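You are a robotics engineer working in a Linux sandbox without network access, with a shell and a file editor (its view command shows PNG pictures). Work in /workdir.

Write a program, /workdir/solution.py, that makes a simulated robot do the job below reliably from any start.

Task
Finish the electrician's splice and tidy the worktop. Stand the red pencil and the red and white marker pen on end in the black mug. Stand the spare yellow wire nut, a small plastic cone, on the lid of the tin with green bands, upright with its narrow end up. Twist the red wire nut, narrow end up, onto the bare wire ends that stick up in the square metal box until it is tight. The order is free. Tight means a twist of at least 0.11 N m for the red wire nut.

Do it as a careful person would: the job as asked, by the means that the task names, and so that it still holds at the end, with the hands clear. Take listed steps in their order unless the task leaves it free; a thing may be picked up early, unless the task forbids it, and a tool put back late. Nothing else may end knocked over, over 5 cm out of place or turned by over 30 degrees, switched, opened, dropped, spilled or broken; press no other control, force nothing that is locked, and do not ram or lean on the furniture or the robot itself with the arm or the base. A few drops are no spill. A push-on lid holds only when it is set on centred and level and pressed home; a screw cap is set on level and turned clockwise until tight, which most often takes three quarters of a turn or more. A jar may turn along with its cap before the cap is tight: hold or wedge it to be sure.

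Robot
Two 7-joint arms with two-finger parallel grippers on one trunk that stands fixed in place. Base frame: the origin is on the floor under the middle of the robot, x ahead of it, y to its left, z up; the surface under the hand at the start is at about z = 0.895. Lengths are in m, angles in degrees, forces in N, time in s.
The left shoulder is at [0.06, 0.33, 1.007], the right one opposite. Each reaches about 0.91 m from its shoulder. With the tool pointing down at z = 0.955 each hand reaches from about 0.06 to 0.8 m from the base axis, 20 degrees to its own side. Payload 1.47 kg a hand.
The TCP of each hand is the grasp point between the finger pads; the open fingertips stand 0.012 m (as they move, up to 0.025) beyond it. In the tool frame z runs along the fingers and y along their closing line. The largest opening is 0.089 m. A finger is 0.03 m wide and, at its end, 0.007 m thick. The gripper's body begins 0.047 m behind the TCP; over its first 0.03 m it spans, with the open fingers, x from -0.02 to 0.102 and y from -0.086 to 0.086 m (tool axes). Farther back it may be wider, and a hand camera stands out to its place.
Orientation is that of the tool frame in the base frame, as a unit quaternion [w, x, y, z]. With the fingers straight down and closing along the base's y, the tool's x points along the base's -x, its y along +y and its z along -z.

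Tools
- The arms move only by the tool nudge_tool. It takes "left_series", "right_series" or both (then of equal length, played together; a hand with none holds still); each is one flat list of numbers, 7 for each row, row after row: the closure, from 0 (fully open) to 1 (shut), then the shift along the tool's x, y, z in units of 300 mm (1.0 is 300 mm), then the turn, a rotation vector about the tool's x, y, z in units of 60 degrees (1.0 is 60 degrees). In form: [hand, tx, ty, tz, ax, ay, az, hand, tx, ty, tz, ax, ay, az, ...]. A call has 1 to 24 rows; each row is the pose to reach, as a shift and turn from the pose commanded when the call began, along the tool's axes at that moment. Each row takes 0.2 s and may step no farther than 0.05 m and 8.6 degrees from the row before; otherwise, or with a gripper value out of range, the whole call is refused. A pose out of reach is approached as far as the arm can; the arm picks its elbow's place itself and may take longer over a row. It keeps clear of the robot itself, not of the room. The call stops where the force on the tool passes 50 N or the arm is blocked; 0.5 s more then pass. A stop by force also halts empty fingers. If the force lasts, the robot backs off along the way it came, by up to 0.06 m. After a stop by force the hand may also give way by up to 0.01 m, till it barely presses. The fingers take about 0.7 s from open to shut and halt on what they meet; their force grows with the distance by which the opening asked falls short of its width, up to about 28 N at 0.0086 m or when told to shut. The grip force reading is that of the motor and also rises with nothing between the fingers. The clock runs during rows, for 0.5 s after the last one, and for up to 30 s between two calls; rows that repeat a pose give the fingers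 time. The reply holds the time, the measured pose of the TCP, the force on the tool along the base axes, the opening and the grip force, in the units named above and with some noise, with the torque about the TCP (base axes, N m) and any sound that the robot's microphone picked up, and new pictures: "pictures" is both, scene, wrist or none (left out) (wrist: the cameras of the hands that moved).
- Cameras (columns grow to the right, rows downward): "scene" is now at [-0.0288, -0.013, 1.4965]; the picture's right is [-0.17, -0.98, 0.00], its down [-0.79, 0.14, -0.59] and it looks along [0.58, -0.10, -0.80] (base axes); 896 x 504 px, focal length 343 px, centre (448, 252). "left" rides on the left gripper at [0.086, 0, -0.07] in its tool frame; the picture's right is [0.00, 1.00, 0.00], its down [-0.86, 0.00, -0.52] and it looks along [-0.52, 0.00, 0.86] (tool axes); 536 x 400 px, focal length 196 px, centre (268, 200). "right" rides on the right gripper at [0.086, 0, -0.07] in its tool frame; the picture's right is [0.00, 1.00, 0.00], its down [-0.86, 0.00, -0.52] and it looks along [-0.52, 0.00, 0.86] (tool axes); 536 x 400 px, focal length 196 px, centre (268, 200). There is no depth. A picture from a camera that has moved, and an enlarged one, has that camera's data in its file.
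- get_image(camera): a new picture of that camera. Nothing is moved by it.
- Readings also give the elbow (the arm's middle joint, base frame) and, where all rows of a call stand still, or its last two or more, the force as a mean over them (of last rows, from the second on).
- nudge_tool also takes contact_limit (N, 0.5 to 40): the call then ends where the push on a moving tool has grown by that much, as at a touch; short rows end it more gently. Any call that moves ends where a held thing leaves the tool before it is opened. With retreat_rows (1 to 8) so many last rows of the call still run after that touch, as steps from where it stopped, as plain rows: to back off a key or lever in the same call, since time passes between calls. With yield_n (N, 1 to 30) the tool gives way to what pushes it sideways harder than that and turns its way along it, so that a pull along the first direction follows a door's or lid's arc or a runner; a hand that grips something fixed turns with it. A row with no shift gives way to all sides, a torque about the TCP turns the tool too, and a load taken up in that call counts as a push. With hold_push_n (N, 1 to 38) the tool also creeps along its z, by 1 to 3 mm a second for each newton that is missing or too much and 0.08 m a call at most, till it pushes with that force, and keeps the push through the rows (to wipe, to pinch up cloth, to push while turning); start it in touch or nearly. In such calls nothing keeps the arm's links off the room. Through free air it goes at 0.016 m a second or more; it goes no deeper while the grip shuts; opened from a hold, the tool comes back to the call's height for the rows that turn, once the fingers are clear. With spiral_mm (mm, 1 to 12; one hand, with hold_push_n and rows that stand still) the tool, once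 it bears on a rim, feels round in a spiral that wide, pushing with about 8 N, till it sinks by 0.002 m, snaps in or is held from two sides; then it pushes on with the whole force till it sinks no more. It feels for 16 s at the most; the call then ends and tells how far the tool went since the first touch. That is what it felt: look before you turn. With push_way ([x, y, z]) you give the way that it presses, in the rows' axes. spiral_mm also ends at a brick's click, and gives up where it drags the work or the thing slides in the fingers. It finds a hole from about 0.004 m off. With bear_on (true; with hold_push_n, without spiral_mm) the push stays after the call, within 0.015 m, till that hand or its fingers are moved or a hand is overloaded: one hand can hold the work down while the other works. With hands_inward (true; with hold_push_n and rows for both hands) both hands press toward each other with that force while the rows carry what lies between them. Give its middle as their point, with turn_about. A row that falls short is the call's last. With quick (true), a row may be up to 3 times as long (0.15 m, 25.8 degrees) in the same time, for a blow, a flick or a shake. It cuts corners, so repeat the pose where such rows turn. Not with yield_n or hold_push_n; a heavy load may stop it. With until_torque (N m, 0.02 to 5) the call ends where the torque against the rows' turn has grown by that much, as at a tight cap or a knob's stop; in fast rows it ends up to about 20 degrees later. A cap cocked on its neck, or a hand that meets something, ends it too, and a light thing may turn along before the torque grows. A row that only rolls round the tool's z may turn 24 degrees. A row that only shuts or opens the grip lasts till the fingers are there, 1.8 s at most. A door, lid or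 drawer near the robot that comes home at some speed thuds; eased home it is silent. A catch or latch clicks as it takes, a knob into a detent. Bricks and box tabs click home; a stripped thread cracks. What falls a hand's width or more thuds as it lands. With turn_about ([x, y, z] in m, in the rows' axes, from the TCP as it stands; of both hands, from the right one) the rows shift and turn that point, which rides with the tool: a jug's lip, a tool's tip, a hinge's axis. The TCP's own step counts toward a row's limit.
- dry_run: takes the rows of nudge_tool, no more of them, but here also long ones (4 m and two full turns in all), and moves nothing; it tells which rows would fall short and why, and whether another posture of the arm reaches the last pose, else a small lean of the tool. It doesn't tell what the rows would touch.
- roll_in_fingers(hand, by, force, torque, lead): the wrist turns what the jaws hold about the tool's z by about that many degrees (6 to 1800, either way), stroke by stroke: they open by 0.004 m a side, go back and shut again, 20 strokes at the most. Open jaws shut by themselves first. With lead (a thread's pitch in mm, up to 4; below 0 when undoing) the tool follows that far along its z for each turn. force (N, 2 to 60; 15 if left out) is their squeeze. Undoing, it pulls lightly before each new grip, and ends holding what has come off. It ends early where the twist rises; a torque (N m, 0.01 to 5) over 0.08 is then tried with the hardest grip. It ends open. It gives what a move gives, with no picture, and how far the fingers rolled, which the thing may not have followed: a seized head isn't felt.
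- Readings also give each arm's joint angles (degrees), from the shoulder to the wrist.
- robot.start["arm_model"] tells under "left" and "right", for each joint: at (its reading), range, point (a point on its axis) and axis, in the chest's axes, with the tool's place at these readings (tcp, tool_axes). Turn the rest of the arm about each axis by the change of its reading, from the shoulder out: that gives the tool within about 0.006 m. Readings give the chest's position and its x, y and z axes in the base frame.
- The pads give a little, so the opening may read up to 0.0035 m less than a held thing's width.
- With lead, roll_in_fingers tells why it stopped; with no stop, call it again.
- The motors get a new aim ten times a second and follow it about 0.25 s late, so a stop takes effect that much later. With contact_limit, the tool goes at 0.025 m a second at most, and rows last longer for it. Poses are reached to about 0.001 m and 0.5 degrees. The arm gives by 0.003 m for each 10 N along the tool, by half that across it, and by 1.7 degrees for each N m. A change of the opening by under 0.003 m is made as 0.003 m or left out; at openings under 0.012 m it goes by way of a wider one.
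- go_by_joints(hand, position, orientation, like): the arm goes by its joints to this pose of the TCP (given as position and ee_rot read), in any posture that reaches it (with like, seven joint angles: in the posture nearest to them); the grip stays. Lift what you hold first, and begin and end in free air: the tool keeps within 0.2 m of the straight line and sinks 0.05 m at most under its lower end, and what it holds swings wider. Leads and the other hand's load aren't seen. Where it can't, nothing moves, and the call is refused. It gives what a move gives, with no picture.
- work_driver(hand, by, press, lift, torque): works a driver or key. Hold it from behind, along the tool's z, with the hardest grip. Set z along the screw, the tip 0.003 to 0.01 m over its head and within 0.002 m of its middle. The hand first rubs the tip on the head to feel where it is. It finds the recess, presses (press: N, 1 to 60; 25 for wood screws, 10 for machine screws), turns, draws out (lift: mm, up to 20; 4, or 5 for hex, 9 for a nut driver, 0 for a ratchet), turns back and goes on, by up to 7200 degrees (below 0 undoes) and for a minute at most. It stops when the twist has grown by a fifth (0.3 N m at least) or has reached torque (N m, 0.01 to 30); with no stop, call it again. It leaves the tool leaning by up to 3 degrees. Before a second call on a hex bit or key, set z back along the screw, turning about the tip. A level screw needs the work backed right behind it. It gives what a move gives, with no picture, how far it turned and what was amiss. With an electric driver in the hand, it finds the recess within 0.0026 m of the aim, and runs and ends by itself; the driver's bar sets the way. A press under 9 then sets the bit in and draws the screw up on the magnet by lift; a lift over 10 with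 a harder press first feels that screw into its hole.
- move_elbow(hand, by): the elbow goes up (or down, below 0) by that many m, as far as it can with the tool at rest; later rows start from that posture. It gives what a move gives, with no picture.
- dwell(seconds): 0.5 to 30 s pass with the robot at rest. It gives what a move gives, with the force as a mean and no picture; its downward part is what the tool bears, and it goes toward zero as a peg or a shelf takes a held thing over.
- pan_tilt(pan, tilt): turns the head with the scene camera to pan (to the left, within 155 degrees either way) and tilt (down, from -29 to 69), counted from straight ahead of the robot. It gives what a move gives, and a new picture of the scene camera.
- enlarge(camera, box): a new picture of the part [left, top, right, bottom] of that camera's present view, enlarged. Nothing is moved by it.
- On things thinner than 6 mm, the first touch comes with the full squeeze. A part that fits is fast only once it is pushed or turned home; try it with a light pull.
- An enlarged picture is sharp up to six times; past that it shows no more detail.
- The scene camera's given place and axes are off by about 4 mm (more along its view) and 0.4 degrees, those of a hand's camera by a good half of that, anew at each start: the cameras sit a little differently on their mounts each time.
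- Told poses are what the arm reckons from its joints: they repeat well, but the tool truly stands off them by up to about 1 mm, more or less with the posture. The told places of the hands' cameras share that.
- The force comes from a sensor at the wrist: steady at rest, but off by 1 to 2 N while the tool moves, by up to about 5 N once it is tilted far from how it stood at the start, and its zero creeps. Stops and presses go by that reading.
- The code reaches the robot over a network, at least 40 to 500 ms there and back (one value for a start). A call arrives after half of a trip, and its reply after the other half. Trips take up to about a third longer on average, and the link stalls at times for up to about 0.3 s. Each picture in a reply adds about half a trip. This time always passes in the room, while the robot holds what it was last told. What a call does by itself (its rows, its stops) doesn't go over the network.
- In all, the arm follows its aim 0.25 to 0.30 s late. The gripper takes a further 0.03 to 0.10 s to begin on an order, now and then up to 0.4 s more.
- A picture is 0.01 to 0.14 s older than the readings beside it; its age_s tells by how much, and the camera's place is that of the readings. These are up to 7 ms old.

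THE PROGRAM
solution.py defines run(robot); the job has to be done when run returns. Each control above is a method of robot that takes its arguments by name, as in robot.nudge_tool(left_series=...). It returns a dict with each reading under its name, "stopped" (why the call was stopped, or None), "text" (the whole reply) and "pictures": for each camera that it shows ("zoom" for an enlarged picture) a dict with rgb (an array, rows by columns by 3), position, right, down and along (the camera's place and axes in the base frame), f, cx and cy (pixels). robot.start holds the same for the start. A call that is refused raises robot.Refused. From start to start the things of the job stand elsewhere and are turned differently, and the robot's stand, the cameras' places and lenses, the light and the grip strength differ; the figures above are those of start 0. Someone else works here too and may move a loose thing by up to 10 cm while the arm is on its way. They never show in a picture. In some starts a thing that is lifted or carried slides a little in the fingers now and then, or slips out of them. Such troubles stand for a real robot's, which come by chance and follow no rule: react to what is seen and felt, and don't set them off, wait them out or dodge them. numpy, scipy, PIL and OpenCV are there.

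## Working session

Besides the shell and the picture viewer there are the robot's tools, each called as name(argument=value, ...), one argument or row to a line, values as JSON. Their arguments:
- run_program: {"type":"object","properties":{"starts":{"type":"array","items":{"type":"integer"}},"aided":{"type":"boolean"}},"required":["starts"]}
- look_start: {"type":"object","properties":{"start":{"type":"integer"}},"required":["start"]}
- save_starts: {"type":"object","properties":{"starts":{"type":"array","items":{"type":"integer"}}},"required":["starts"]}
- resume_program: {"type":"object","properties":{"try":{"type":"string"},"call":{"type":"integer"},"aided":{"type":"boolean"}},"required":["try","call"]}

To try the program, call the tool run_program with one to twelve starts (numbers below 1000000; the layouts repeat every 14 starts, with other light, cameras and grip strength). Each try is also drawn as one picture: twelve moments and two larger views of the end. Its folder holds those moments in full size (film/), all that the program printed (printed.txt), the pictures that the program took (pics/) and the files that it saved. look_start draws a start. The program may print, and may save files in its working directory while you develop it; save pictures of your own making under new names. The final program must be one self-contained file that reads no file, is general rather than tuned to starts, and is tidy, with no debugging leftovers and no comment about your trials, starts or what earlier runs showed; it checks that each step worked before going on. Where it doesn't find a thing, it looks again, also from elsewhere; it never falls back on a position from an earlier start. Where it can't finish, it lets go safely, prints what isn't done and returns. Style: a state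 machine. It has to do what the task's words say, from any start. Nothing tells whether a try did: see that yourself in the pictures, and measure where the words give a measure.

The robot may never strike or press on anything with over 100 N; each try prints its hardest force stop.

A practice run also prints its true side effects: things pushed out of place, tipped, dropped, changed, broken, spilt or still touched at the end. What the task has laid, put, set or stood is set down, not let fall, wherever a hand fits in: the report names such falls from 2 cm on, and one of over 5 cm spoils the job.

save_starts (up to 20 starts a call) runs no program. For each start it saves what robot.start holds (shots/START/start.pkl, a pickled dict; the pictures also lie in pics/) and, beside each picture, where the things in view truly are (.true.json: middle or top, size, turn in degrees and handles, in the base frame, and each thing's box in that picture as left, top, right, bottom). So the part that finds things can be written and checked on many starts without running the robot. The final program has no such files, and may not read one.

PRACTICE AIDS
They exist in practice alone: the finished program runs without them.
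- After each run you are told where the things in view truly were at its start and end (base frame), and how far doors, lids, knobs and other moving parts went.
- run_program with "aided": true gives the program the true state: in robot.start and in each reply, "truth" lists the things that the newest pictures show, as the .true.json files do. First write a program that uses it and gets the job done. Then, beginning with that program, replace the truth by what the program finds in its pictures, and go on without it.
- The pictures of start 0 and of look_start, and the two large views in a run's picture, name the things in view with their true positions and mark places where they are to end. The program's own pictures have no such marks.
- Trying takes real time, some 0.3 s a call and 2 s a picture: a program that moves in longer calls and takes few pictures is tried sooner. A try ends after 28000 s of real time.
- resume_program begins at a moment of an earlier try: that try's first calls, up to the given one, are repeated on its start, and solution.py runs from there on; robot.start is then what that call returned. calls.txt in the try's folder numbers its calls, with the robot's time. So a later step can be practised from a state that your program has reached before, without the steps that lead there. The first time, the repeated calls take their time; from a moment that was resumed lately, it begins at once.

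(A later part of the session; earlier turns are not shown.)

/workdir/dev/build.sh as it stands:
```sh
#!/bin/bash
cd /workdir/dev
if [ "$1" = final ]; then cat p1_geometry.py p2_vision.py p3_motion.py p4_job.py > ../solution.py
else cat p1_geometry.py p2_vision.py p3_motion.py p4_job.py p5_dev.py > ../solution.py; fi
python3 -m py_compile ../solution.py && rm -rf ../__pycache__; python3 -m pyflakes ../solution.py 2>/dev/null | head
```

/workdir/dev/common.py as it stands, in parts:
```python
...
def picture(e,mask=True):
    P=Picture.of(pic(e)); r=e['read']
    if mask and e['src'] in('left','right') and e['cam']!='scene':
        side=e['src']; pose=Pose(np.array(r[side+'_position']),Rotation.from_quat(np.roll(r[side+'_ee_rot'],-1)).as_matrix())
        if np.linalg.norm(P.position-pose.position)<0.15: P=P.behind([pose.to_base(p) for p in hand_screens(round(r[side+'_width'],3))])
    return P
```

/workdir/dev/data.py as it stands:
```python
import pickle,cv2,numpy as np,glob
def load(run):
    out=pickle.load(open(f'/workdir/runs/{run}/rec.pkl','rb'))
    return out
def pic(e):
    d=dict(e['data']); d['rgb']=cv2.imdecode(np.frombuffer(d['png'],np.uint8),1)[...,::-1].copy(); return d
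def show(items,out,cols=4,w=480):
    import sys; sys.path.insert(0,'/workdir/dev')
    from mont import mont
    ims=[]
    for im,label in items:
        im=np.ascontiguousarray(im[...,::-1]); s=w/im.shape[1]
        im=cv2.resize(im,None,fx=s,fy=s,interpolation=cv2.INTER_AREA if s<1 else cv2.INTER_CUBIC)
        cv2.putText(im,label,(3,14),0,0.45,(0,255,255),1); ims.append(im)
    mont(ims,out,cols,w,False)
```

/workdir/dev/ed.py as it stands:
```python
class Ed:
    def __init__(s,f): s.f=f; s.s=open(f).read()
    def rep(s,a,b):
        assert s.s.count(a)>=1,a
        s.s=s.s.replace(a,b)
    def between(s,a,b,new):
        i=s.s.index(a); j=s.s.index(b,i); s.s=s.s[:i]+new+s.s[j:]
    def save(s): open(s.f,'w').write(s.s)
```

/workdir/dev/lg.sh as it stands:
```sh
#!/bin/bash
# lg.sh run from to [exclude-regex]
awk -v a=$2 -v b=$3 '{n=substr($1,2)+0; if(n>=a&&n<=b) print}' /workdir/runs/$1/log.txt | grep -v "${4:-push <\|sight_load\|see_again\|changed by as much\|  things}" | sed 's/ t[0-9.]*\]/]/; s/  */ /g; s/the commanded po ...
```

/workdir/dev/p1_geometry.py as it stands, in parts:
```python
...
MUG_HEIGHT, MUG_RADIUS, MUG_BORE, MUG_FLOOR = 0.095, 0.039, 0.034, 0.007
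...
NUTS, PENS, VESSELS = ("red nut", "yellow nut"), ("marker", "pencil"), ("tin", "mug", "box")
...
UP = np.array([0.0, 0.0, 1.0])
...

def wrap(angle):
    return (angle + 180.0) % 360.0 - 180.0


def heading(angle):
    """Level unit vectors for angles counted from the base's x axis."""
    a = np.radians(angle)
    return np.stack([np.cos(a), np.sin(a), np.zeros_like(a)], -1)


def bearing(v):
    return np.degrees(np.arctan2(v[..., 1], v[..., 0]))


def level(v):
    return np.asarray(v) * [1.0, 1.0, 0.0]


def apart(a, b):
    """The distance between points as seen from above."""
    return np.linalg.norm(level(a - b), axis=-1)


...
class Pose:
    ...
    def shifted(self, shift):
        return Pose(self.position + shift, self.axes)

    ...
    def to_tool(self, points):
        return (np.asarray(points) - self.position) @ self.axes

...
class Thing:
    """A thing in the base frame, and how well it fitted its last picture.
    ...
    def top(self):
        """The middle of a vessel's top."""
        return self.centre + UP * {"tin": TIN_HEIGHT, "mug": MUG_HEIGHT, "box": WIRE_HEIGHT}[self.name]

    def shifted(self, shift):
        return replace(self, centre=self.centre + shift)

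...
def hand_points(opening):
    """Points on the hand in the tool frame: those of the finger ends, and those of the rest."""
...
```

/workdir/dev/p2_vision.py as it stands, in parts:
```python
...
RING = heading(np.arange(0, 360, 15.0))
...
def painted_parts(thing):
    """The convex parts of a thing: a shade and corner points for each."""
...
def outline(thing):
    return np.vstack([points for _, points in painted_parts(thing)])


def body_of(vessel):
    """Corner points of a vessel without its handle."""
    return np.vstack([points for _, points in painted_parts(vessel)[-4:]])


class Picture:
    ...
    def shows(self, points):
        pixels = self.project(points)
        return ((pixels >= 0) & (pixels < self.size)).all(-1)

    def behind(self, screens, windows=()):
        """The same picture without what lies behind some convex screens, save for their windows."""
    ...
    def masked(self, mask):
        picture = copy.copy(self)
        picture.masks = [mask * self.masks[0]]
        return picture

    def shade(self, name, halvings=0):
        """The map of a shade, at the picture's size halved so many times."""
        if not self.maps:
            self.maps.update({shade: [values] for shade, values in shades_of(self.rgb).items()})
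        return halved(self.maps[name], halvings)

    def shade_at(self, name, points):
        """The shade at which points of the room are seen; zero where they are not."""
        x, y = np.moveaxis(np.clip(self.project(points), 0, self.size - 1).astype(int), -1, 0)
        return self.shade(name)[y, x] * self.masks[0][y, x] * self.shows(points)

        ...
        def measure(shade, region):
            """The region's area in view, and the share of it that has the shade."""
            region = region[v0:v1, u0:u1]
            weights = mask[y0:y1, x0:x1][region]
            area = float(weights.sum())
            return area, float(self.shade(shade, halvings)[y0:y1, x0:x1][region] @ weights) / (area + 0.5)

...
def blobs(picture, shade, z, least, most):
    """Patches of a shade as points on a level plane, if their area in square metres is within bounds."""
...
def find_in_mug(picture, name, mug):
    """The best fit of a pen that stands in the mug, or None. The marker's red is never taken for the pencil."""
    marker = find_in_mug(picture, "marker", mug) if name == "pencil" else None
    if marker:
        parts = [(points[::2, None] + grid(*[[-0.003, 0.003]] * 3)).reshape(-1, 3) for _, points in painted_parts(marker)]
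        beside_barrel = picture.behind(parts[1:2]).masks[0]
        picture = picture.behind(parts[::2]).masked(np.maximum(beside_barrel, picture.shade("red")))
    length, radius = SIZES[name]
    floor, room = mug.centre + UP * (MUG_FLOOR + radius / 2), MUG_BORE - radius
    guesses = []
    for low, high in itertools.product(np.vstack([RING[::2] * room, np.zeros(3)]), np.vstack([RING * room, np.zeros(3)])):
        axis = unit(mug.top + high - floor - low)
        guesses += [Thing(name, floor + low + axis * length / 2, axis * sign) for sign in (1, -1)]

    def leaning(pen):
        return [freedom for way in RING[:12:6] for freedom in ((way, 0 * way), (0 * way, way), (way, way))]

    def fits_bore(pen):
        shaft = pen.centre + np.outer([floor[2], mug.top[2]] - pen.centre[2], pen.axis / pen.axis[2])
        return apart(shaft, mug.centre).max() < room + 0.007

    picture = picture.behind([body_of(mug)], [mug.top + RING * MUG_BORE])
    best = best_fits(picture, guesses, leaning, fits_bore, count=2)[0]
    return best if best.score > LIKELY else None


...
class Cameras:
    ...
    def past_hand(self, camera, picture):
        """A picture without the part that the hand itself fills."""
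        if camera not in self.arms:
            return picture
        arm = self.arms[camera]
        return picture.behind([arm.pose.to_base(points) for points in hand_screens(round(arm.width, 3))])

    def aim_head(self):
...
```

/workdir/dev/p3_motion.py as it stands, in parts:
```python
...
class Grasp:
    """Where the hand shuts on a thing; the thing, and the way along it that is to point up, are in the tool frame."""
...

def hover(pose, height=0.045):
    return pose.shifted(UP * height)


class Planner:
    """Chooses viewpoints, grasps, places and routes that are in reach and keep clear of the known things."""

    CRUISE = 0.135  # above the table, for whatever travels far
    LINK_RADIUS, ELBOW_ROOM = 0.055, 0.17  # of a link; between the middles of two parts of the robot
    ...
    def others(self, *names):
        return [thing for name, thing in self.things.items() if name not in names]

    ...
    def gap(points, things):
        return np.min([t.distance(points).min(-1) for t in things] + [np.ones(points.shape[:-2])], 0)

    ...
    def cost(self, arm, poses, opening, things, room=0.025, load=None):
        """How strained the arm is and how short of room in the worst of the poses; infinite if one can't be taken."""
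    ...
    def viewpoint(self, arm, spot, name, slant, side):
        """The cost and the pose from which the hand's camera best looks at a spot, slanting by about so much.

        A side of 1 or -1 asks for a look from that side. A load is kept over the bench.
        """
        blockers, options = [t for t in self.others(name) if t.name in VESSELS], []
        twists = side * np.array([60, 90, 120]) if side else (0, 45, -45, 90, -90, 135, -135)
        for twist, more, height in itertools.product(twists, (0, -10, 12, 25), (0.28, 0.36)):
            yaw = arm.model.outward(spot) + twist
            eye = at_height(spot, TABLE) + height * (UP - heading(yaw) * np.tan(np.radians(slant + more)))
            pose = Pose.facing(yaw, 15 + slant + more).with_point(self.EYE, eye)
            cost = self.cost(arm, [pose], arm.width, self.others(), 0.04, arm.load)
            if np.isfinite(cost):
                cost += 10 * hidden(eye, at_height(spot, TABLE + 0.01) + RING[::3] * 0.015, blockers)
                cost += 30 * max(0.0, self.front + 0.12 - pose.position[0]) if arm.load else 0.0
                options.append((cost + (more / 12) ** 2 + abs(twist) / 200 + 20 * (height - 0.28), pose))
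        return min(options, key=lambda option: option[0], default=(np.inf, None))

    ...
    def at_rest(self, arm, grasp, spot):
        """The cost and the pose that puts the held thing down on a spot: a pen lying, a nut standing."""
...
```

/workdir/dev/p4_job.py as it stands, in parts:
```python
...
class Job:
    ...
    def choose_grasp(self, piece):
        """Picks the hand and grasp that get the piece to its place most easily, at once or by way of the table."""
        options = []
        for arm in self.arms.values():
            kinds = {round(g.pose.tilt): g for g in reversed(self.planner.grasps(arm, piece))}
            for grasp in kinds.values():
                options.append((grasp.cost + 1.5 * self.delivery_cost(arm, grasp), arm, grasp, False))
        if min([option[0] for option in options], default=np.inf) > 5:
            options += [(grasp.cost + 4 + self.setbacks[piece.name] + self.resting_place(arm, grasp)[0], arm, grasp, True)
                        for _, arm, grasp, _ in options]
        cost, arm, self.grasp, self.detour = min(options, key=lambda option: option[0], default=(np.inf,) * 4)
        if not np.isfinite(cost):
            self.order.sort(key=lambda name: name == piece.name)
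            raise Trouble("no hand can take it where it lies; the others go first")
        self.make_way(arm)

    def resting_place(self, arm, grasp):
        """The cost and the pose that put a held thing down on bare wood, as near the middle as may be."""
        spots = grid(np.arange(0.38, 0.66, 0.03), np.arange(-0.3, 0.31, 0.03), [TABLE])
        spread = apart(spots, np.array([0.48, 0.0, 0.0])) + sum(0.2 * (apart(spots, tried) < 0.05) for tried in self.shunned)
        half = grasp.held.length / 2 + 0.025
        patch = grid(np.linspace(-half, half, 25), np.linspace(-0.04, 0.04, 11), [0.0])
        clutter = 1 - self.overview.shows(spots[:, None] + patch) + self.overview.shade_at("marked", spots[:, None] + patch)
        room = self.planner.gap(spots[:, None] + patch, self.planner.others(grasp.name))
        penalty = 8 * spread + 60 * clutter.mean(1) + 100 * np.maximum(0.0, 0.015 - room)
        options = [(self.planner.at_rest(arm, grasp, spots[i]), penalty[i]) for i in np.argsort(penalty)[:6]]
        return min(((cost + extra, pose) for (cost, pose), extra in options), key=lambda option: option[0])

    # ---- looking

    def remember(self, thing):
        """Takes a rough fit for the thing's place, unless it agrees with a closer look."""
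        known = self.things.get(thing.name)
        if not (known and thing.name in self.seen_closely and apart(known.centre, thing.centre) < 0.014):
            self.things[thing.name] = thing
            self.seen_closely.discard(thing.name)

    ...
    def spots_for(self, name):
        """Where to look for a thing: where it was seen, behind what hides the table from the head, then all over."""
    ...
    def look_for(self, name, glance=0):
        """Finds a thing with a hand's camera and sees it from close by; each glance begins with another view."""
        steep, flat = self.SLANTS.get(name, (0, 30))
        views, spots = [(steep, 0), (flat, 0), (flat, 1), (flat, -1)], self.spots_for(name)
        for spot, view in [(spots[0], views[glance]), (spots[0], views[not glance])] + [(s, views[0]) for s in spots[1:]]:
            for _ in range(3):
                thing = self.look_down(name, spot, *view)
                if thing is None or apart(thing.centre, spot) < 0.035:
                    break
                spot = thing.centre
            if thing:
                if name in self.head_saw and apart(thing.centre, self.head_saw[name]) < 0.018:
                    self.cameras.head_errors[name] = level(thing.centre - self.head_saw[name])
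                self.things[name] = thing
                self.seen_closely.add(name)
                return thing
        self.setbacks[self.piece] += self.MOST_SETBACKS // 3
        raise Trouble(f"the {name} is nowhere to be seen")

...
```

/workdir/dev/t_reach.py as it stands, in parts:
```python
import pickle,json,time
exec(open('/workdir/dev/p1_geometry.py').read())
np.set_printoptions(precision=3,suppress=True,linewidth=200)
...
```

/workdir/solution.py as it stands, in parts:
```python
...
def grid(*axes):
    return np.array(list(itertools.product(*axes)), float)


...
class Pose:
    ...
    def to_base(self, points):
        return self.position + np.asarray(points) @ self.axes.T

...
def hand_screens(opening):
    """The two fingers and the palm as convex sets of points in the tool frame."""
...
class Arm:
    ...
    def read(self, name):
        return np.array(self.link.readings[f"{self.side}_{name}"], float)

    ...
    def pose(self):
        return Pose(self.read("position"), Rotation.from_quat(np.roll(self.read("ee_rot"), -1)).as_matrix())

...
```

run_program(
  starts=[50,51,52,53,54,55],
  aided=true,
)

```text
start 50: the program ran to its end; ended at 157 s after 114 calls; force stops 0; side effects: none; picture: runs/017_start50/film.png
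truly, at the start (base frame, m): pencil middle [0.622, -0.062, 0.899], turned 95.0 degrees; mug2 top [0.541, 0.333, 0.902], turned 83.0 degrees; marker pen middle [0.681, 0.431, 0.904], turned 76.0 degrees; yellow wire nut middle [0.578, -0.089, 0.908], turned -166.0 degrees; enamel tin middle [0.511, -0.265, 0.955], turned 107.0 degrees; junction box middle [0.672, 0.135, 0.925], turned 91.0 degrees; spare mug middle [0.543, 0.351, 0.942], turned 83.0 degrees; red wire nut middle [0.57, 0.1, 0.908], turned 180.0 degrees
truly, at the end (base frame, m): pencil middle [0.526, 0.319, 0.974], turned -119.0 degrees; mug2 top [0.541, 0.333, 0.902], turned 83.0 degrees; marker pen middle [0.54, 0.317, 0.967], turned 61.0 degrees; yellow wire nut middle [0.578, -0.089, 0.908], turned -166.0 degrees; enamel tin middle [0.511, -0.265, 0.955], turned 107.0 degrees; junction box middle [0.672, 0.135, 0.925], turned 91.0 degrees
truly, parts that move: flat battery release tab slides from 0 (shut) to 2 (open) mm: -0 at the start, -0 to -0 on the way, -0 at the end; peninsula end upper drawer slides from 0 (shut) to 434 (open) mm: 0 at the start, 0 to 0 on the way, 0 at the end
pencil: the left hand was stopped: stopped in row 4 (left hand): the held thing left the tool; the commanded pose is now the measured one
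Not done: the red wire nut is not tight on the wire ends.
Not done: the yellow wire nut does not stand on the tin.

start 51: the program ran to its end; ended at 163 s after 88 calls; force stops 0; side effects: none; picture: runs/017_start51/film.png
truly, at the start (base frame, m): pencil middle [0.618, -0.221, 0.899], turned 71.0 degrees; mug2 top [0.504, 0.34, 0.902], turned -14.0 degrees; marker pen middle [0.458, 0.177, 0.904], turned -5.0 degrees; yellow wire nut middle [0.555, -0.361, 0.908], turned 101.0 degrees; enamel tin middle [0.457, -0.365, 0.955], turned -136.0 degrees; junction box middle [0.627, 0.093, 0.925], turned -115.0 degrees; red wire nut middle [0.52, 0.1, 0.908], turned 180.0 degrees; spare mug middle [0.522, 0.335, 0.942], turned -14.0 degrees
truly, at the end (base frame, m): pencil middle [0.486, 0.345, 0.974], turned 161.0 degrees; mug2 top [0.504, 0.34, 0.902], turned -14.0 degrees; marker pen middle [0.511, 0.358, 0.97], turned 98.0 degrees; yellow wire nut middle [0.555, -0.361, 0.908], turned 101.0 degrees; enamel tin middle [0.457, -0.365, 0.955], turned -136.0 degrees; junction box middle [0.627, 0.093, 0.925], turned -115.0 degrees
truly, parts that move: flat battery release tab slides from 0 (shut) to 2 (open) mm: -0 at the start, -0 to -0 on the way, -0 at the end; peninsula end upper drawer slides from 0 (shut) to 434 (open) mm: 0 at the start, 0 to 0 on the way, 0 at the end; driver battery release tab slides from 0 (shut) to 2 (open) mm: -0 at the start, -0 to -0 on the way, -0 at the end
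Not done: the red wire nut is not tight on the wire ends.
Not done: the yellow wire nut does not stand on the tin.

start 52: the program ran to its end; ended at 151 s after 100 calls; force stops 0; side effects: none; picture: runs/017_start52/film.png
truly, at the start (base frame, m): pencil middle [0.564, -0.107, 0.899], turned 91.0 degrees; mug2 top [0.639, 0.269, 0.902], turned 87.0 degrees; marker pen middle [0.52, 0.25, 0.904], turned 72.0 degrees; yellow wire nut middle [0.45, -0.338, 0.908], turned -170.0 degrees; enamel tin middle [0.553, -0.305, 0.955], turned -93.0 degrees; junction box middle [0.653, 0.098, 0.925], turned -112.0 degrees; red wire nut middle [0.52, 0.1, 0.908], turned -180.0 degrees; spare mug middle [0.64, 0.287, 0.942], turned 87.0 degrees
truly, at the end (base frame, m): pencil middle [0.64, 0.288, 0.973], turned 83.0 degrees; mug2 top [0.639, 0.269, 0.902], turned 87.0 degrees; marker pen middle [0.622, 0.273, 0.97], turned 51.0 degrees; yellow wire nut middle [0.45, -0.338, 0.908], turned -170.0 degrees; enamel tin middle [0.553, -0.305, 0.955], turned -93.0 degrees; junction box middle [0.653, 0.098, 0.925], turned -112.0 degrees
truly, parts that move: peninsula end upper drawer slides from 0 (shut) to 434 (open) mm: 0 at the start, 0 to 0 on the way, 0 at the end; flat battery release tab slides from 0 (shut) to 2 (open) mm: -0 at the start, -0 to -0 on the way, -0 at the end; peninsula middle first door turns from 0 (shut) to 100 (open) degrees: 0 at the start, 0 to 0 on the way, 0 at the end
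marker: the mug's floor was not felt
Not done: the red wire nut is not tight on the wire ends.
Not done: the yellow wire nut does not stand on the tin.

start 53: the program ran to its end; ended at 123 s after 85 calls; force stops 0; side effects: none; picture: runs/017_start53/film.png
truly, at the start (base frame, m): pencil middle [0.372, 0.111, 0.899], turned -72.0 degrees; mug2 top [0.554, 0.521, 0.902], turned -150.0 degrees; marker pen middle [0.488, 0.346, 0.904], turned 134.0 degrees; yellow wire nut middle [0.632, -0.165, 0.908], turned 114.0 degrees; enamel tin middle [0.634, -0.333, 0.955], turned -15.0 degrees; junction box middle [0.55, 0.141, 0.925], turned -169.0 degrees; red wire nut middle [0.47, 0.15, 0.908], turned 180.0 degrees; long driver bit middle [0.635, -0.05, 0.898], turned -92.0 degrees; spare mug middle [0.539, 0.512, 0.942], turned -150.0 degrees; brass knob middle [0.65, -0.23, 0.91], turned 180.0 degrees
truly, at the end (base frame, m): pencil middle [0.538, 0.533, 0.974], turned 121.0 degrees; mug2 top [0.554, 0.521, 0.902], turned -150.0 degrees; marker pen middle [0.551, 0.537, 0.967], turned 117.0 degrees; yellow wire nut middle [0.632, -0.165, 0.908], turned 114.0 degrees; enamel tin middle [0.634, -0.333, 0.955], turned -15.0 degrees; junction box middle [0.55, 0.141, 0.925], turned -169.0 degrees; spare mug middle [0.539, 0.512, 0.942], turned -150.0 degrees
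truly, parts that move: flat battery release tab slides from 0 (shut) to 2 (open) mm: -0 at the start, -0 to -0 on the way, -0 at the end; peninsula end upper drawer slides from 0 (shut) to 434 (open) mm: 0 at the start, 0 to 0 on the way, 0 at the end; peninsula middle first door turns from 0 (shut) to 100 (open) degrees: 0 at the start, 0 to 0 on the way, 0 at the end; peninsula end second drawer slides from 0 (shut) to 434 (open) mm: 0 at the start, 0 to 0 on the way, 0 at the end
Not done: the red wire nut is not tight on the wire ends.
Not done: the yellow wire nut does not stand on the tin.

start 54: the program ran to its end; ended at 173 s after 117 calls; force stops 0; side effects: none; picture: runs/017_start54/film.png
truly, at the start (base frame, m): pencil middle [0.476, 0.187, 0.899], turned 86.0 degrees; mug2 top [0.587, 0.27, 0.902], turned 86.0 degrees; marker pen middle [0.554, 0.467, 0.904], turned -41.0 degrees; yellow wire nut middle [0.522, -0.215, 0.908], turned 76.0 degrees; enamel tin middle [0.559, -0.359, 0.955], turned -69.0 degrees; junction box middle [0.621, 0.151, 0.925], turned -164.0 degrees; red wire nut middle [0.52, 0.15, 0.908], turned -180.0 degrees; spare mug middle [0.588, 0.288, 0.942], turned 86.0 degrees
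truly, at the end (base frame, m): pencil middle [0.58, 0.287, 0.973], turned -79.0 degrees; mug2 top [0.587, 0.27, 0.902], turned 87.0 degrees; marker pen middle [0.593, 0.259, 0.964], turned -112.0 degrees; yellow wire nut middle [0.522, -0.215, 0.908], turned 76.0 degrees; enamel tin middle [0.559, -0.359, 0.955], turned -69.0 degrees; junction box middle [0.621, 0.151, 0.925], turned -164.0 degrees
truly, parts that move: flat battery release tab slides from 0 (shut) to 2 (open) mm: -0 at the start, -0 to -0 on the way, -0 at the end; peninsula end upper drawer slides from 0 (shut) to 434 (open) mm: 0 at the start, 0 to 0 on the way, 0 at the end; peninsula middle first door turns from 0 (shut) to 100 (open) degrees: 0 at the start, 0 to 0 on the way, 0 at the end; peninsula end second drawer slides from 0 (shut) to 434 (open) mm: 0 at the start, 0 to 0 on the way, 0 at the end; first hinge screw slides from 0 (shut) to 13 (open) mm: 0 at the start, 0 to 0 on the way, 0 at the end
marker: the mug's floor was not felt
Not done: the red wire nut is not tight on the wire ends.
Not done: the yellow wire nut does not stand on the tin.

start 55: the program ran to its end; ended at 184 s after 126 calls; force stops 0; side effects: none; picture: runs/017_start55/film.png
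truly, at the start (base frame, m): pencil middle [0.568, -0.082, 0.899], turned 28.0 degrees; mug2 top [0.566, 0.254, 0.902], turned -164.0 degrees; marker pen middle [0.519, 0.43, 0.904], turned 163.0 degrees; yellow wire nut middle [0.425, -0.116, 0.908], turned 62.0 degrees; enamel tin middle [0.538, -0.241, 0.955], turned -4.0 degrees; junction box middle [0.659, 0.122, 0.925], turned 179.0 degrees; red wire nut middle [0.52, 0.1, 0.908], turned -180.0 degrees; spare mug middle [0.549, 0.249, 0.942], turned -164.0 degrees; long driver bit middle [0.685, -0.1, 0.898], turned -92.0 degrees
truly, at the end (base frame, m): pencil middle [0.562, 0.235, 0.973], turned 61.0 degrees; mug2 top [0.566, 0.254, 0.902], turned -164.0 degrees; marker pen middle [0.55, 0.243, 0.968], turned -113.0 degrees; yellow wire nut middle [0.425, -0.116, 0.908], turned 62.0 degrees; enamel tin middle [0.538, -0.241, 0.955], turned -4.0 degrees; junction box middle [0.659, 0.122, 0.925], turned 179.0 degrees
truly, parts that move: flat battery release tab slides from 0 (shut) to 2 (open) mm: -0 at the start, -0 to -0 on the way, -0 at the end; peninsula end upper drawer slides from 0 (shut) to 434 (open) mm: 0 at the start, 0 to 0 on the way, 0 at the end; peninsula middle first door turns from 0 (shut) to 100 (open) degrees: 0 at the start, 0 to 0 on the way, 0 at the end; peninsula end second drawer slides from 0 (shut) to 434 (open) mm: 0 at the start, 0 to 0 on the way, 0 at the end
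marker: the left hand was stopped: stopped in row 4 (left hand): the held thing left the tool; the commanded pose is now the measured one
Not done: the red wire nut is not tight on the wire ends.
Not done: the yellow wire nut does not stand on the tin.
```

```bash
cd /workdir; sed -i '/#EXP/d' dev/p5_dev.py; for s in 52 54; do n=$(grep -m1 "STATE carry marker" runs/017_start$s/log.txt | sed 's/^\[\([0-9]*\).*/\1/'); W=190 dev/lg.sh 017_start$s $((n-22)) $((n+36)) 'push <\|  things\|carried at\|see_again\|changed by as\|find \|look_at_place'; echo; done; cd dev; cat > /tmp/b.py <<'EOF'
import sys; sys.path.insert(0,'/workdir/dev')
from common import *
import glob,os,common
common.LIKELY=0.1
for d in sorted(glob.glob('/workdir/runs/017_start*')):
    r=os.path.basename(d)
    for e in load(r):
        tag=e['tag']
        if not tag.endswith('look_at_place'): continue
        T=e['truth']; mug=Thing('mug',*e['things']['mug']); P=picture(e)
        tr={n:bool(n in T and apart(np.array(T[n]['centre']),mug.centre)<0.045 and 0.95<T[n]['centre'][2]<1.0) for n in PENS}
        if not tr['marker']:
            M=find_in_mug(P,'marker',mug); print(r,e['n'],tag,tr,M and round(M.score,2))
EOF
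python3 /tmp/b.py
```

```text
[47] look_down <mug [0.642 0.267 0.895] ax [0.08 1. 0. ] s0.80 err [ 3. -2.]>
[48] fit <marker [0.639 0.287 0.974] ax [ 0.04 -0.06 1. ] s0.25 err [119.3 36.8]>
[48] fit <pencil [0.643 0.297 0.985] ax [-0.01 -0.3 -0.95] s0.77 err [2.5 9.2]>
[48] STATE locate marker left q [ 12 -4 -5 106 0 62 0]
[50] look_down <mug [0.642 0.267 0.895] ax [0.08 1. 0. ] s0.80 err [ 3. -2.]>
[51] fit <marker [0.639 0.287 0.974] ax [ 0.05 -0.07 1. ] s0.25 err [118.8 37.3]>
[51] fit <pencil [0.642 0.296 0.985] ax [-0. -0.33 -0.94] s0.77 err [2.4 8.1]>
[54] look_down <marker [0.52 0.248 0.904] ax [0.33 0.94 0. ] s0.89 err [ 0.4 -1.7]>
[54] grasp (left, <pose [0.501 0.193 0.923] yaw 71 tilt 45>, 0.4139, False)
[54] STATE approach marker left q [ 9 -27 1 128 1 64 0]
[59] fit <marker [0.52 0.251 0.904] ax [0.33 0.94 0. ] s0.81 err [0.4 1.1]>
[61] STATE grip marker left q [ 22 7 16 116 -45 80 126]
[63] feel True foot None <pose [0.501 0.196 0.923] yaw 71 tilt 45>
[65] STATE carry marker left q [ 22 7 15 116 -45 79 126]
[65] STATE put_in_mug marker left q [ 22 7 15 116 -45 79 126]
[71] TRUTH in hand marker [-1.7 2.2 0.1] tilt 80 thought -80 w 0.0168
[72] TRUTH in hand marker [-2.2 2.2 -0.8] tilt 80 thought -80 w 0.0168
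[72] confirm_place True
[74] TRUTH moved pencil [0.64, 0.288, 0.973] -> [0.64 0.293 0.977] 82.0 62 since 73
[75] feel True foot [0.6422 0.2516 0.9239] <pose [0.644 0.254 1.051] yaw 230 tilt -35>
[75] TROUBLE the mug's floor was not felt
[75] STATE recover marker left q [ 18 10 0 98 -37 62 -96]
[76] TRUTH moved pencil [0.64, 0.293, 0.977] -> [0.64 0.288 0.973] 83.0 56 since 75
[76] STATE carry marker left q [ 17 17 0 63 -32 85 -114]
[79] TRUTH in hand marker [-1.5 0. -0.2] tilt 30 thought -30 w 0.0168
[80] TRUTH in hand marker [-1.5 0. -0.2] tilt 30 thought -30 w 0.0168
[80] look_down <mug [0.642 0.267 0.895] ax [0. 1. 0.] s0.60 err [ 2.7 -1.9]>
[81] TRUTH in hand marker [-1.5 0. -0.2] tilt 30 thought -30 w 0.0168
[81] fit <marker [0.635 0.262 0.971] ax [ 0.36 -0.1 0.93] s0.59 err [18.5 -7.7]>
[81] fit <pencil [0.643 0.273 0.985] ax [ 0. -0.27 -0.96] s0.59 err [ 3. -15.2]>
[81] STATE put_in_mug marker left q [13 -2 -6 92 0 76 0]
[84] TRUTH in hand marker [-0.8 1.9 0.3] tilt 90 thought -90 w 0.0168
[84] confirm_place True
[87] feel True foot [0.6231 0.2719 0.9008] <pose [0.607 0.263 1.027] yaw 210 tilt -45>
[88] TRUTH in hand marker [-1.9 1.7 -0.5] tilt 90 thought -90 w 0.0168
[88] confirm_place True
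[90] STATE check marker left q [ 18 -12 1 123 -47 46 -104]
[96] look_down <mug [0.641 0.267 0.895] ax [0. 1. 0.] s0.78 err [ 1.7 -2. ]>
[97] fit <marker [0.621 0.273 0.974] ax [ 0.04 -0.04 1. ] s0.90 err [-0.8 -0.4]>
[97] fit <marker [0.621 0.273 0.974] ax [ 0.04 -0.04 1. ] s0.90 err [-0.8 -0.4]>
[97] fit <pencil [0.643 0.294 0.975] ax [0.05 0.46 0.88] s0.79 err [3. 6.]>
[97] STATE finish marker left q [ 4 -4 2 107 0 62 0]
[100] fit <marker [0.638 0.276 0.974] ax [ 0.24 0.09 -0.97] s0.89 err [16.1 2.5]>
[100] fit <pencil [0.647 0.296 0.981] ax [ 0.28 -0.32 -0.91] s0.84 err [6.6 8.2]>
[100] STATE finish pencil left q [-52 -18 -3 93 -1 105 -66]
[100] STATE report pencil left q [-52 -18 -3 93 -1 105 -66]

[42] STATE check pencil left q [ 10 21 8 64 -20 104 -66]
[47] look_down <mug [0.588 0.269 0.895] ax [ 0.28 -0.96 0. ] s0.80 err [ 1.3 -0.9]>
[48] fit <marker [0.611 0.283 0.97 ] ax [-0.37 0.25 -0.9 ] s0.23 err [ 56.8 -183.7]>
[48] fit <pencil [0.587 0.291 0.99 ] ax [-0.02 0.07 1. ] s0.69 err [0.3 3.2]>
[48] STATE locate marker left q [ 4 -14 2 117 1 62 -1]
[50] look_down <mug [0.588 0.269 0.895] ax [ 0.21 -0.98 0. ] s0.80 err [ 1.2 -0.9]>
[51] fit <marker [0.611 0.283 0.97 ] ax [-0.37 0.25 -0.9 ] s0.24 err [ 56.9 -184. ]>
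[51] fit <pencil [0.588 0.286 0.99 ] ax [ 0.01 -0.1 -1. ] s0.67 err [ 1. -2.2]>
[54] look_down <marker [0.555 0.468 0.904] ax [ 0.74 -0.67 0. ] s0.92 err [1. 0.6]>
[54] grasp (left, <pose [0.597 0.43 0.923] yaw 138 tilt 25>, 0.5091, False)
[54] STATE approach marker left q [-15 -18 0 120 0 62 0]
[58] fit <marker [0.555 0.466 0.904] ax [ 0.74 -0.67 0. ] s0.90 err [ 1.1 -0.8]>
[59] STATE grip marker left q [ 4 30 -10 76 -13 92 135]
[61] feel True foot None <pose [0.597 0.429 0.923] yaw 138 tilt 25>
[63] STATE carry marker left q [ 4 30 -10 76 -13 91 135]
[63] STATE put_in_mug marker left q [ 4 30 -10 76 -13 91 135]
[68] TRUTH in hand marker [ 1.1 -0.1 2. ] tilt 90 thought 90 w 0.0199
[69] TRUTH in hand marker [ 1.1 -0.1 2. ] tilt 90 thought 90 w 0.0199
[69] confirm_place True
[72] feel True foot [0.5876 0.2547 0.9243] <pose [0.591 0.274 1.048] yaw 80 tilt -65>
[72] TROUBLE the mug's floor was not felt
[72] STATE recover marker left q [-18 28 1 84 56 104 58]
[73] STATE carry marker left q [-21 29 3 57 62 117 81]
[76] TRUTH in hand marker [-2.2 -0.2 6.9] tilt 16 thought 10 w 0.0199
[77] TRUTH in hand marker [-2.2 -0.2 6.9] tilt 16 thought 10 w 0.0199
[77] look_down <mug [0.588 0.27 0.895] ax [0.1 0.99 0. ] s0.48 err [ 1.1 -0.4]>
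[78] TRUTH in hand marker [-2.2 -0.2 6.9] tilt 16 thought 10 w 0.0199
[78] fit <marker [0.584 0.283 0.966] ax [0.01 0.47 0.88] s0.57 err [ 9.2 11.6]>
[78] fit <pencil [0.613 0.265 0.99 ] ax [ 0. -0. -1.] s0.38 err [ 25.4 -22.7]>
[81] TRUTH in hand marker [-3. 0.6 9.3] tilt 13 thought -20 w 0.0199
[82] TRUTH in hand marker [-3. 0.6 9.3] tilt 13 thought -20 w 0.0199
[82] look_down <mug [0.587 0.272 0.895] ax [ 0.31 -0.95 0. ] s0.52 err [-0.1 1.6]>
[83] TRUTH in hand marker [-3. 0.6 9.3] tilt 13 thought -20 w 0.0199
[83] fit <marker [0.583 0.254 0.974] ax [-0.06 -0.19 -0.98] s0.76 err [ 6.5 92.9]>
[83] fit <pencil [0.592 0.276 0.985] ax [ 0.09 -0.36 0.93] s0.22 err [ 4.3 -11.9]>
[85] TRUTH in hand marker [-3.2 0.5 9.6] tilt 13 thought -20 w 0.0199
[86] TRUTH in hand marker [-3.2 0.5 9.6] tilt 13 thought -20 w 0.0199
[86] look_down <mug [0.587 0.271 0.895] ax [ 0.33 -0.94 0. ] s0.53 err [0.2 0.8]>
[87] TRUTH in hand marker [-3.2 0.5 9.6] tilt 13 thought -20 w 0.0199
[87] fit <marker [0.589 0.254 0.974] ax [ 0.05 -0.21 -0.98] s0.72 err [13.5 91.1]>
[87] fit <pencil [0.594 0.277 0.985] ax [-0.06 0.35 -0.94] s0.21 err [ 6.1 -10.6]>
[93] TRUTH in hand marker [-3.3 -0.9 9.5] tilt 24 thought -32 w 0.0199
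[94] TRUTH in hand marker [-4.2 -0.9 10. ] tilt 25 thought -32 w 0.0199
[94] look_down <mug [0.589 0.269 0.895] ax [0.05 1. 0. ] s0.45 err [ 2.4 -1.2]>
[95] TRUTH in hand marker [-4.2 -0.9 10. ] tilt 25 thought -32 w 0.0199
[95] fit <marker [0.592 0.266 0.971] ax [-0. -0.17 -0.99] s0.80 err [ 74.4 -166.8]>
[95] fit <pencil [0.59 0.267 0.985] ax [ 0.27 -0.28 -0.92] s0.42 err [ 2.3 -21.4]>
[95] STATE put_in_mug marker left q [ -61 5 16 108 50 93 -120]

017_start50 76 check pencil/look_at_place {'marker': False, 'pencil': True} 0.23
017_start50 80 locate marker/look_at_place {'marker': False, 'pencil': True} 0.23
017_start51 45 check pencil/look_at_place {'marker': False, 'pencil': True} 0.18
017_start51 49 locate marker/look_at_place {'marker': False, 'pencil': True} 0.17
017_start52 48 check pencil/look_at_place {'marker': False, 'pencil': True} 0.25
017_start52 51 locate marker/look_at_place {'marker': False, 'pencil': True} 0.25
017_start52 81 carry marker/look_at_place {'marker': False, 'pencil': True} 0.59
017_start53 50 check pencil/look_at_place {'marker': False, 'pencil': True} 0.25
017_start53 53 locate marker/look_at_place {'marker': False, 'pencil': True} 0.25
017_start54 48 check pencil/look_at_place {'marker': False, 'pencil': True} 0.23
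017_start54 51 locate marker/look_at_place {'marker': False, 'pencil': True} 0.24
017_start54 78 carry marker/look_at_place {'marker': False, 'pencil': True} 0.57
017_start54 83 carry marker/look_at_place {'marker': False, 'pencil': True} 0.76
017_start54 87 carry marker/look_at_place {'marker': False, 'pencil': True} 0.72
017_start54 95 carry marker/look_at_place {'marker': False, 'pencil': True} 0.8
017_start55 52 check pencil/look_at_place {'marker': False, 'pencil': True} 0.24
017_start55 55 locate marker/look_at_place {'marker': False, 'pencil': True} 0.26
017_start55 86 locate marker/look_at_place {'marker': False, 'pencil': True} 0.25
```

```bash
cd /workdir/dev; python3 - <<'EOF'
from ed import Ed
e=Ed('p2_vision.py')
e.rep('''        """A picture without the part that the hand itself fills."""
        if camera not in self.arms:
            return picture
        arm = self.arms[camera]
        return picture.behind([arm.pose.to_base(points) for points in hand_screens(round(arm.width, 3))])
''','''        """A picture without the part that the hand itself and its load fill."""
        if camera not in self.arms:
            return picture
        arm = self.arms[camera]
        screens = [*hand_screens(round(arm.width, 3)), *([widened(outline(arm.load.held))] if arm.load else [])]
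        return picture.behind([arm.pose.to_base(points) for points in screens])
''')
e.rep('''def body_of(vessel):''','''def widened(points):
    """Corner points of a convex shape with a few millimetres to spare all round."""
    return (points[::2, None] + grid(*[[-0.003, 0.003]] * 3)).reshape(-1, 3)


def body_of(vessel):''')
e.rep('''        parts = [(points[::2, None] + grid(*[[-0.003, 0.003]] * 3)).reshape(-1, 3) for _, points in painted_parts(marker)]
        beside_barrel = picture.behind(parts[1:2]).masks[0]
        picture = picture.behind(parts[::2]).masked(np.maximum(beside_barrel, picture.shade("red")))
''','''        plug, barrel, cap = (widened(points) for _, points in painted_parts(marker))
        picture = picture.behind([plug, cap]).masked(np.maximum(picture.behind([barrel]).masks[0], picture.shade("red")))
''')
e.save()
EOF
./build.sh final; cd ..; python3 - <<'EOF'
import re,ast
s=open('solution.py').read(); t=ast.parse(s)
names=set()
for n in ast.walk(t):
    if isinstance(n,(ast.FunctionDef,ast.ClassDef)): names.add(n.name)
    if isinstance(n,ast.Name) and isinstance(n.ctx,ast.Store): names.add(n.id)
    if isinstance(n,ast.Attribute) and isinstance(n.ctx,ast.Store): names.add(n.attr)
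    if isinstance(n,ast.arg): names.add(n.arg)
print([n for n in names if len(re.findall(r'\b'+n+r'\b',s))<2])
print(max(map(len,s.split('\n'))), len(s.split('\n')), sum(len(l)>120 for l in s.split('\n')))
print(re.findall(r'.*(?:trial|start \d|debug|truth).*',s))
EOF
```

```text
['wrap']
127 1642 22
['                trial = thing.with_ends(*(thing.ends + sign * step * np.array(freedom)))', '                trial.score = picture.match(trial, grain) if possible(trial) else 0.0', '                if trial.score > thing.score + 1e-5:', '                    thing, improved = trial, True']
```

```bash
cd /workdir/dev; python3 - <<'EOF'
from ed import Ed
e=Ed('p1_geometry.py')
e.rep('''def wrap(angle):
    return (angle + 180.0) % 360.0 - 180.0


''','')
e.save()
e=Ed('p2_vision.py'); e.rep('trial','moved'); e.save()
EOF
awk 'length>120{print FILENAME": "FNR": "$0}' p1_geometry.py p2_vision.py p3_motion.py p4_job.py
```

```text
p2_vision.py: 176:         in_view = np.interp(measure(beyond, labels > 0)[0] / max(np.count_nonzero(labels), 1), [0, 0.25, 0.6], [0, 0.8, 1])
p2_vision.py: 257:         return [Thing(name, spot, heading(yaw)) for spot in spots for yaw in ((0.0, 30.0, 60.0) if name == "box" else (0.0,))]
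p2_vision.py: 300:             tips = (points.mean(0) for shade in ("copper", "red") for points in blobs(picture, shade, thing.top[2], 0, 8e-4))
p2_vision.py: 303:             thing.score *= 1 - 0.25 * picture.shade_at("marked", thing.centre + np.vstack([RING * 0.019, RING * 0.024])).mean()
p2_vision.py: 322:         picture = picture.behind([plug, cap]).masked(np.maximum(picture.behind([barrel]).masks[0], picture.shade("red")))
p2_vision.py: 326:     for low, high in itertools.product(np.vstack([RING[::2] * room, np.zeros(3)]), np.vstack([RING * room, np.zeros(3)])):
p2_vision.py: 358:         self.hand_errors = {side: np.zeros(3) for side in arms}  # by how much a camera misplaces things, in the tool frame
p3_motion.py: 174:         fingers, body = (np.array([pose.to_base(points) for pose, _ in shapes]) for points in hand_points(round(opening, 3)))
p3_motion.py: 269:         return Grasp(pose, opening, Thing(thing.name, pose.to_tool(thing.centre), thing.axis @ pose.axes), up @ pose.axes)
p3_motion.py: 285:             found = [self.grasp(thing, thing.centre + axis * self.HOLD[thing.name], bearing(-axis * np.sign(tilt)), tilt, axis)
p3_motion.py: 298:         return min(((self.cost(arm, [p, hover(p)], grasp.opening, things), p) for p in poses), key=lambda option: option[0])
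p3_motion.py: 307:         return min(((max(costs[i:i + span]), poses[i]) for i in range(len(poses) - span + 1)), key=lambda option: option[0])
p3_motion.py: 321:             shafts = (floor - level(axis) * MUG_HEIGHT / 2 + offsets)[:, None] + np.linspace(0, axis * rise / axis[2], 20)
p3_motion.py: 341:         return min(((self.cost(arm, [p, hover(p)], grasp.opening, things), p) for p in poses), key=lambda option: option[0])
p4_job.py: 18:     WIDTHS = {"red nut": (0.011, 0.019), "yellow nut": (0.011, 0.019), "marker": (0.013, 0.023), "pencil": (0.004, 0.011)}
p4_job.py: 21:     STROKE, TIGHT, ENOUGH = 170.0, 0.125, 0.16  # a stroke's turn; twists in N m that count as tight, and that are aimed at
p4_job.py: 31:         self.sent, self.done, self.sure = set(), set(), set()  # pieces that may be, were seen, and are last seen in place
p4_job.py: 53:         """With both arms out of the way, finds everything with the head camera; a vessel that it misses, with a hand's."""
p4_job.py: 398:             options += [(grasp.cost + 4 + self.setbacks[piece.name] + self.resting_place(arm, grasp)[0], arm, grasp, True)
p4_job.py: 409:         spread = apart(spots, np.array([0.48, 0.0, 0.0])) + sum(0.2 * (apart(spots, tried) < 0.05) for tried in self.shunned)
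p4_job.py: 412:         clutter = 1 - self.overview.shows(spots[:, None] + patch) + self.overview.shade_at("marked", spots[:, None] + patch)
p4_job.py: 449:         for spot, view in [(spots[0], views[glance]), (spots[0], views[not glance])] + [(s, views[0]) for s in spots[1:]]:
```

```bash
cd /workdir/dev; python3 - <<'EOF'
from ed import Ed
e=Ed('p2_vision.py')
e.rep('''        in_view = np.interp(measure(beyond, labels > 0)[0] / max(np.count_nonzero(labels), 1), [0, 0.25, 0.6], [0, 0.8, 1])
        return float(inside * in_view * (1 - measure(beyond, rim)[1]))''','''        in_view = measure(beyond, labels > 0)[0] / max(np.count_nonzero(labels), 1)
        return float(inside * np.interp(in_view, [0, 0.25, 0.6], [0, 0.8, 1]) * (1 - measure(beyond, rim)[1]))''')
e.rep('''        return [Thing(name, spot, heading(yaw)) for spot in spots for yaw in ((0.0, 30.0, 60.0) if name == "box" else (0.0,))]''','''        yaws = (0.0, 30.0, 60.0) if name == "box" else (0.0,)
        return [Thing(name, spot, heading(yaw)) for spot in spots for yaw in yaws]''')
e.rep('''            tips = (points.mean(0) for shade in ("copper", "red") for points in blobs(picture, shade, thing.top[2], 0, 8e-4))
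''','''            tips = (points.mean(0) for shade in ("copper", "red")
                    for points in blobs(picture, shade, thing.top[2], 0, 8e-4))
''')
e.rep('''            thing.score *= 1 - 0.25 * picture.shade_at("marked", thing.centre + np.vstack([RING * 0.019, RING * 0.024])).mean()
''','''            around = thing.centre + np.vstack([RING * 0.019, RING * 0.024])
            thing.score *= 1 - 0.25 * picture.shade_at("marked", around).mean()
''')
e.rep('''        picture = picture.behind([plug, cap]).masked(np.maximum(picture.behind([barrel]).masks[0], picture.shade("red")))
''','''        not_barrel = np.maximum(picture.behind([barrel]).masks[0], picture.shade("red"))
        picture = picture.behind([plug, cap]).masked(not_barrel)
''')
e.rep('''    for low, high in itertools.product(np.vstack([RING[::2] * room, np.zeros(3)]), np.vstack([RING * room, np.zeros(3)])):
''','''    for low, high in itertools.product([*RING[::2] * room, np.zeros(3)], [*RING * room, np.zeros(3)]):
''')
e.rep("  # by how much a camera misplaces things, in the tool frame","  # how far a camera misplaces things, in tool axes")
e.save()
e=Ed('p3_motion.py')
e.rep('''def hover(pose, height=0.045):
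    return pose.shifted(UP * height)
''','''def hover(pose, height=0.045):
    return pose.shifted(UP * height)


def cheapest(options, default=(np.inf, None)):
    """Of tuples that begin with a cost, the one that costs least."""
    return min(options, key=lambda option: option[0], default=default)
''')
e.rep('''        fingers, body = (np.array([pose.to_base(points) for pose, _ in shapes]) for points in hand_points(round(opening, 3)))
''','''        hand = hand_points(round(opening, 3))
        fingers, body = (np.array([pose.to_base(points) for pose, _ in shapes]) for points in hand)
''')
e.rep('''        return Grasp(pose, opening, Thing(thing.name, pose.to_tool(thing.centre), thing.axis @ pose.axes), up @ pose.axes)
''','''        held = Thing(thing.name, pose.to_tool(thing.centre), thing.axis @ pose.axes)
        return Grasp(pose, opening, held, up @ pose.axes)
''')
e.rep('''            found = [self.grasp(thing, thing.centre + axis * self.HOLD[thing.name], bearing(-axis * np.sign(tilt)), tilt, axis)
''','''            hold = self.HOLD[thing.name]
            found = [self.grasp(thing, thing.centre + axis * hold, bearing(-axis * np.sign(tilt)), tilt, axis)
''')
e.rep("return min(((self.cost(arm, [p, hover(p)], grasp.opening, things), p) for p in poses), key=lambda option: option[0])","return cheapest((self.cost(arm, [p, hover(p)], grasp.opening, things), p) for p in poses)")
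e.rep("return min(((max(costs[i:i + span]), poses[i]) for i in range(len(poses) - span + 1)), key=lambda option: option[0])","return cheapest((max(costs[i:i + span]), poses[i]) for i in range(len(poses) - span + 1))")
e.rep("return min(options, key=lambda option: option[0], default=(np.inf, None))","return cheapest(options)")
e.rep('''            shafts = (floor - level(axis) * MUG_HEIGHT / 2 + offsets)[:, None] + np.linspace(0, axis * rise / axis[2], 20)
            rooms = self.gap(shafts, [mug, *inside]) - grasp.held.radius
            pose = pose.shifted(shafts[rooms.argmax(), 0] - floor)
            above = pose.shifted(axis * rise / axis[2])
''','''            feet, way_up = floor - level(axis) * MUG_HEIGHT / 2 + offsets, axis * rise / axis[2]
            rooms = self.gap(feet[:, None] + np.linspace(0, way_up, 20), [mug, *inside]) - grasp.held.radius
            pose = pose.shifted(feet[rooms.argmax()] - floor)
            above = pose.shifted(way_up)
''')
e.save()
e=Ed('p4_job.py')
e.rep('''    WIDTHS = {"red nut": (0.011, 0.019), "yellow nut": (0.011, 0.019), "marker": (0.013, 0.023), "pencil": (0.004, 0.011)}
''','''    WIDTHS = {"red nut": (0.011, 0.019), "yellow nut": (0.011, 0.019),
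              "marker": (0.013, 0.023), "pencil": (0.004, 0.011)}  # of the opening when the piece is held
''')
e.rep('''    STROKE, TIGHT, ENOUGH = 170.0, 0.125, 0.16  # a stroke's turn; twists in N m that count as tight, and that are aimed at
''','''    STROKE = 170.0  # the turn of one stroke of the wrist
    TIGHT, ENOUGH = 0.125, 0.16  # the twists in N m that count as tight, and that are aimed at
''')
e.rep('''        self.sent, self.done, self.sure = set(), set(), set()  # pieces that may be, were seen, and are last seen in place
''','''        self.sent = set()  # pieces that may be in place
        self.done, self.sure = set(), set()  # pieces that were seen in place; those seen so since the last grip
''')
e.rep('''"""With both arms out of the way, finds everything with the head camera; a vessel that it misses, with a hand's."""''','''"""Parks both arms and finds everything with the head camera; a vessel that it misses, with a hand's."""''')
e.rep('''            options += [(grasp.cost + 4 + self.setbacks[piece.name] + self.resting_place(arm, grasp)[0], arm, grasp, True)
                        for _, arm, grasp, _ in options]
        cost, arm, self.grasp, self.detour = min(options, key=lambda option: option[0], default=(np.inf,) * 4)
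''','''            extra = 4 + self.setbacks[piece.name]
            options += [(grasp.cost + extra + self.resting_place(arm, grasp)[0], arm, grasp, True)
                        for _, arm, grasp, _ in options]
        cost, arm, self.grasp, self.detour = cheapest(options, (np.inf, None, None, False))
''')
e.rep("if min([option[0] for option in options], default=np.inf) > 5:","if cheapest(options)[0] > 5:")
e.between('''        spread = apart(spots, np.array([0.48''','''    # ---- looking''','''        half = grasp.held.length / 2 + 0.025
        patches = spots[:, None] + grid(np.linspace(-half, half, 25), np.linspace(-0.04, 0.04, 11), [0.0])
        clutter = 1 - self.overview.shows(patches) + self.overview.shade_at("marked", patches)
        room = self.planner.gap(patches, self.planner.others(grasp.name))
        penalty = (8 * apart(spots, np.array([0.48, 0.0, 0.0])) + 60 * clutter.mean(1)
                   + 100 * np.maximum(0.0, 0.015 - room) + sum(1.6 * (apart(spots, s) < 0.05) for s in self.shunned))
        options = [(self.planner.at_rest(arm, grasp, spots[i]), penalty[i]) for i in np.argsort(penalty)[:6]]
        return cheapest((cost + extra, pose) for (cost, pose), extra in options)

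''')
e.rep('''        views, spots = [(steep, 0), (flat, 0), (flat, 1), (flat, -1)], self.spots_for(name)
        for spot, view in [(spots[0], views[glance]), (spots[0], views[not glance])] + [(s, views[0]) for s in spots[1:]]:
''','''        views, (first, *rest) = [(steep, 0), (flat, 0), (flat, 1), (flat, -1)], self.spots_for(name)
        for spot, view in [(first, views[glance]), (first, views[not glance])] + [(spot, views[0]) for spot in rest]:
''')
e.save()
EOF
awk 'length>120{print FILENAME": "FNR": "$0}' p1_geometry.py p2_vision.py p3_motion.py p4_job.py; ./build.sh final; cp ../solution.py old/final_a.py
```

```text
(no output)
```

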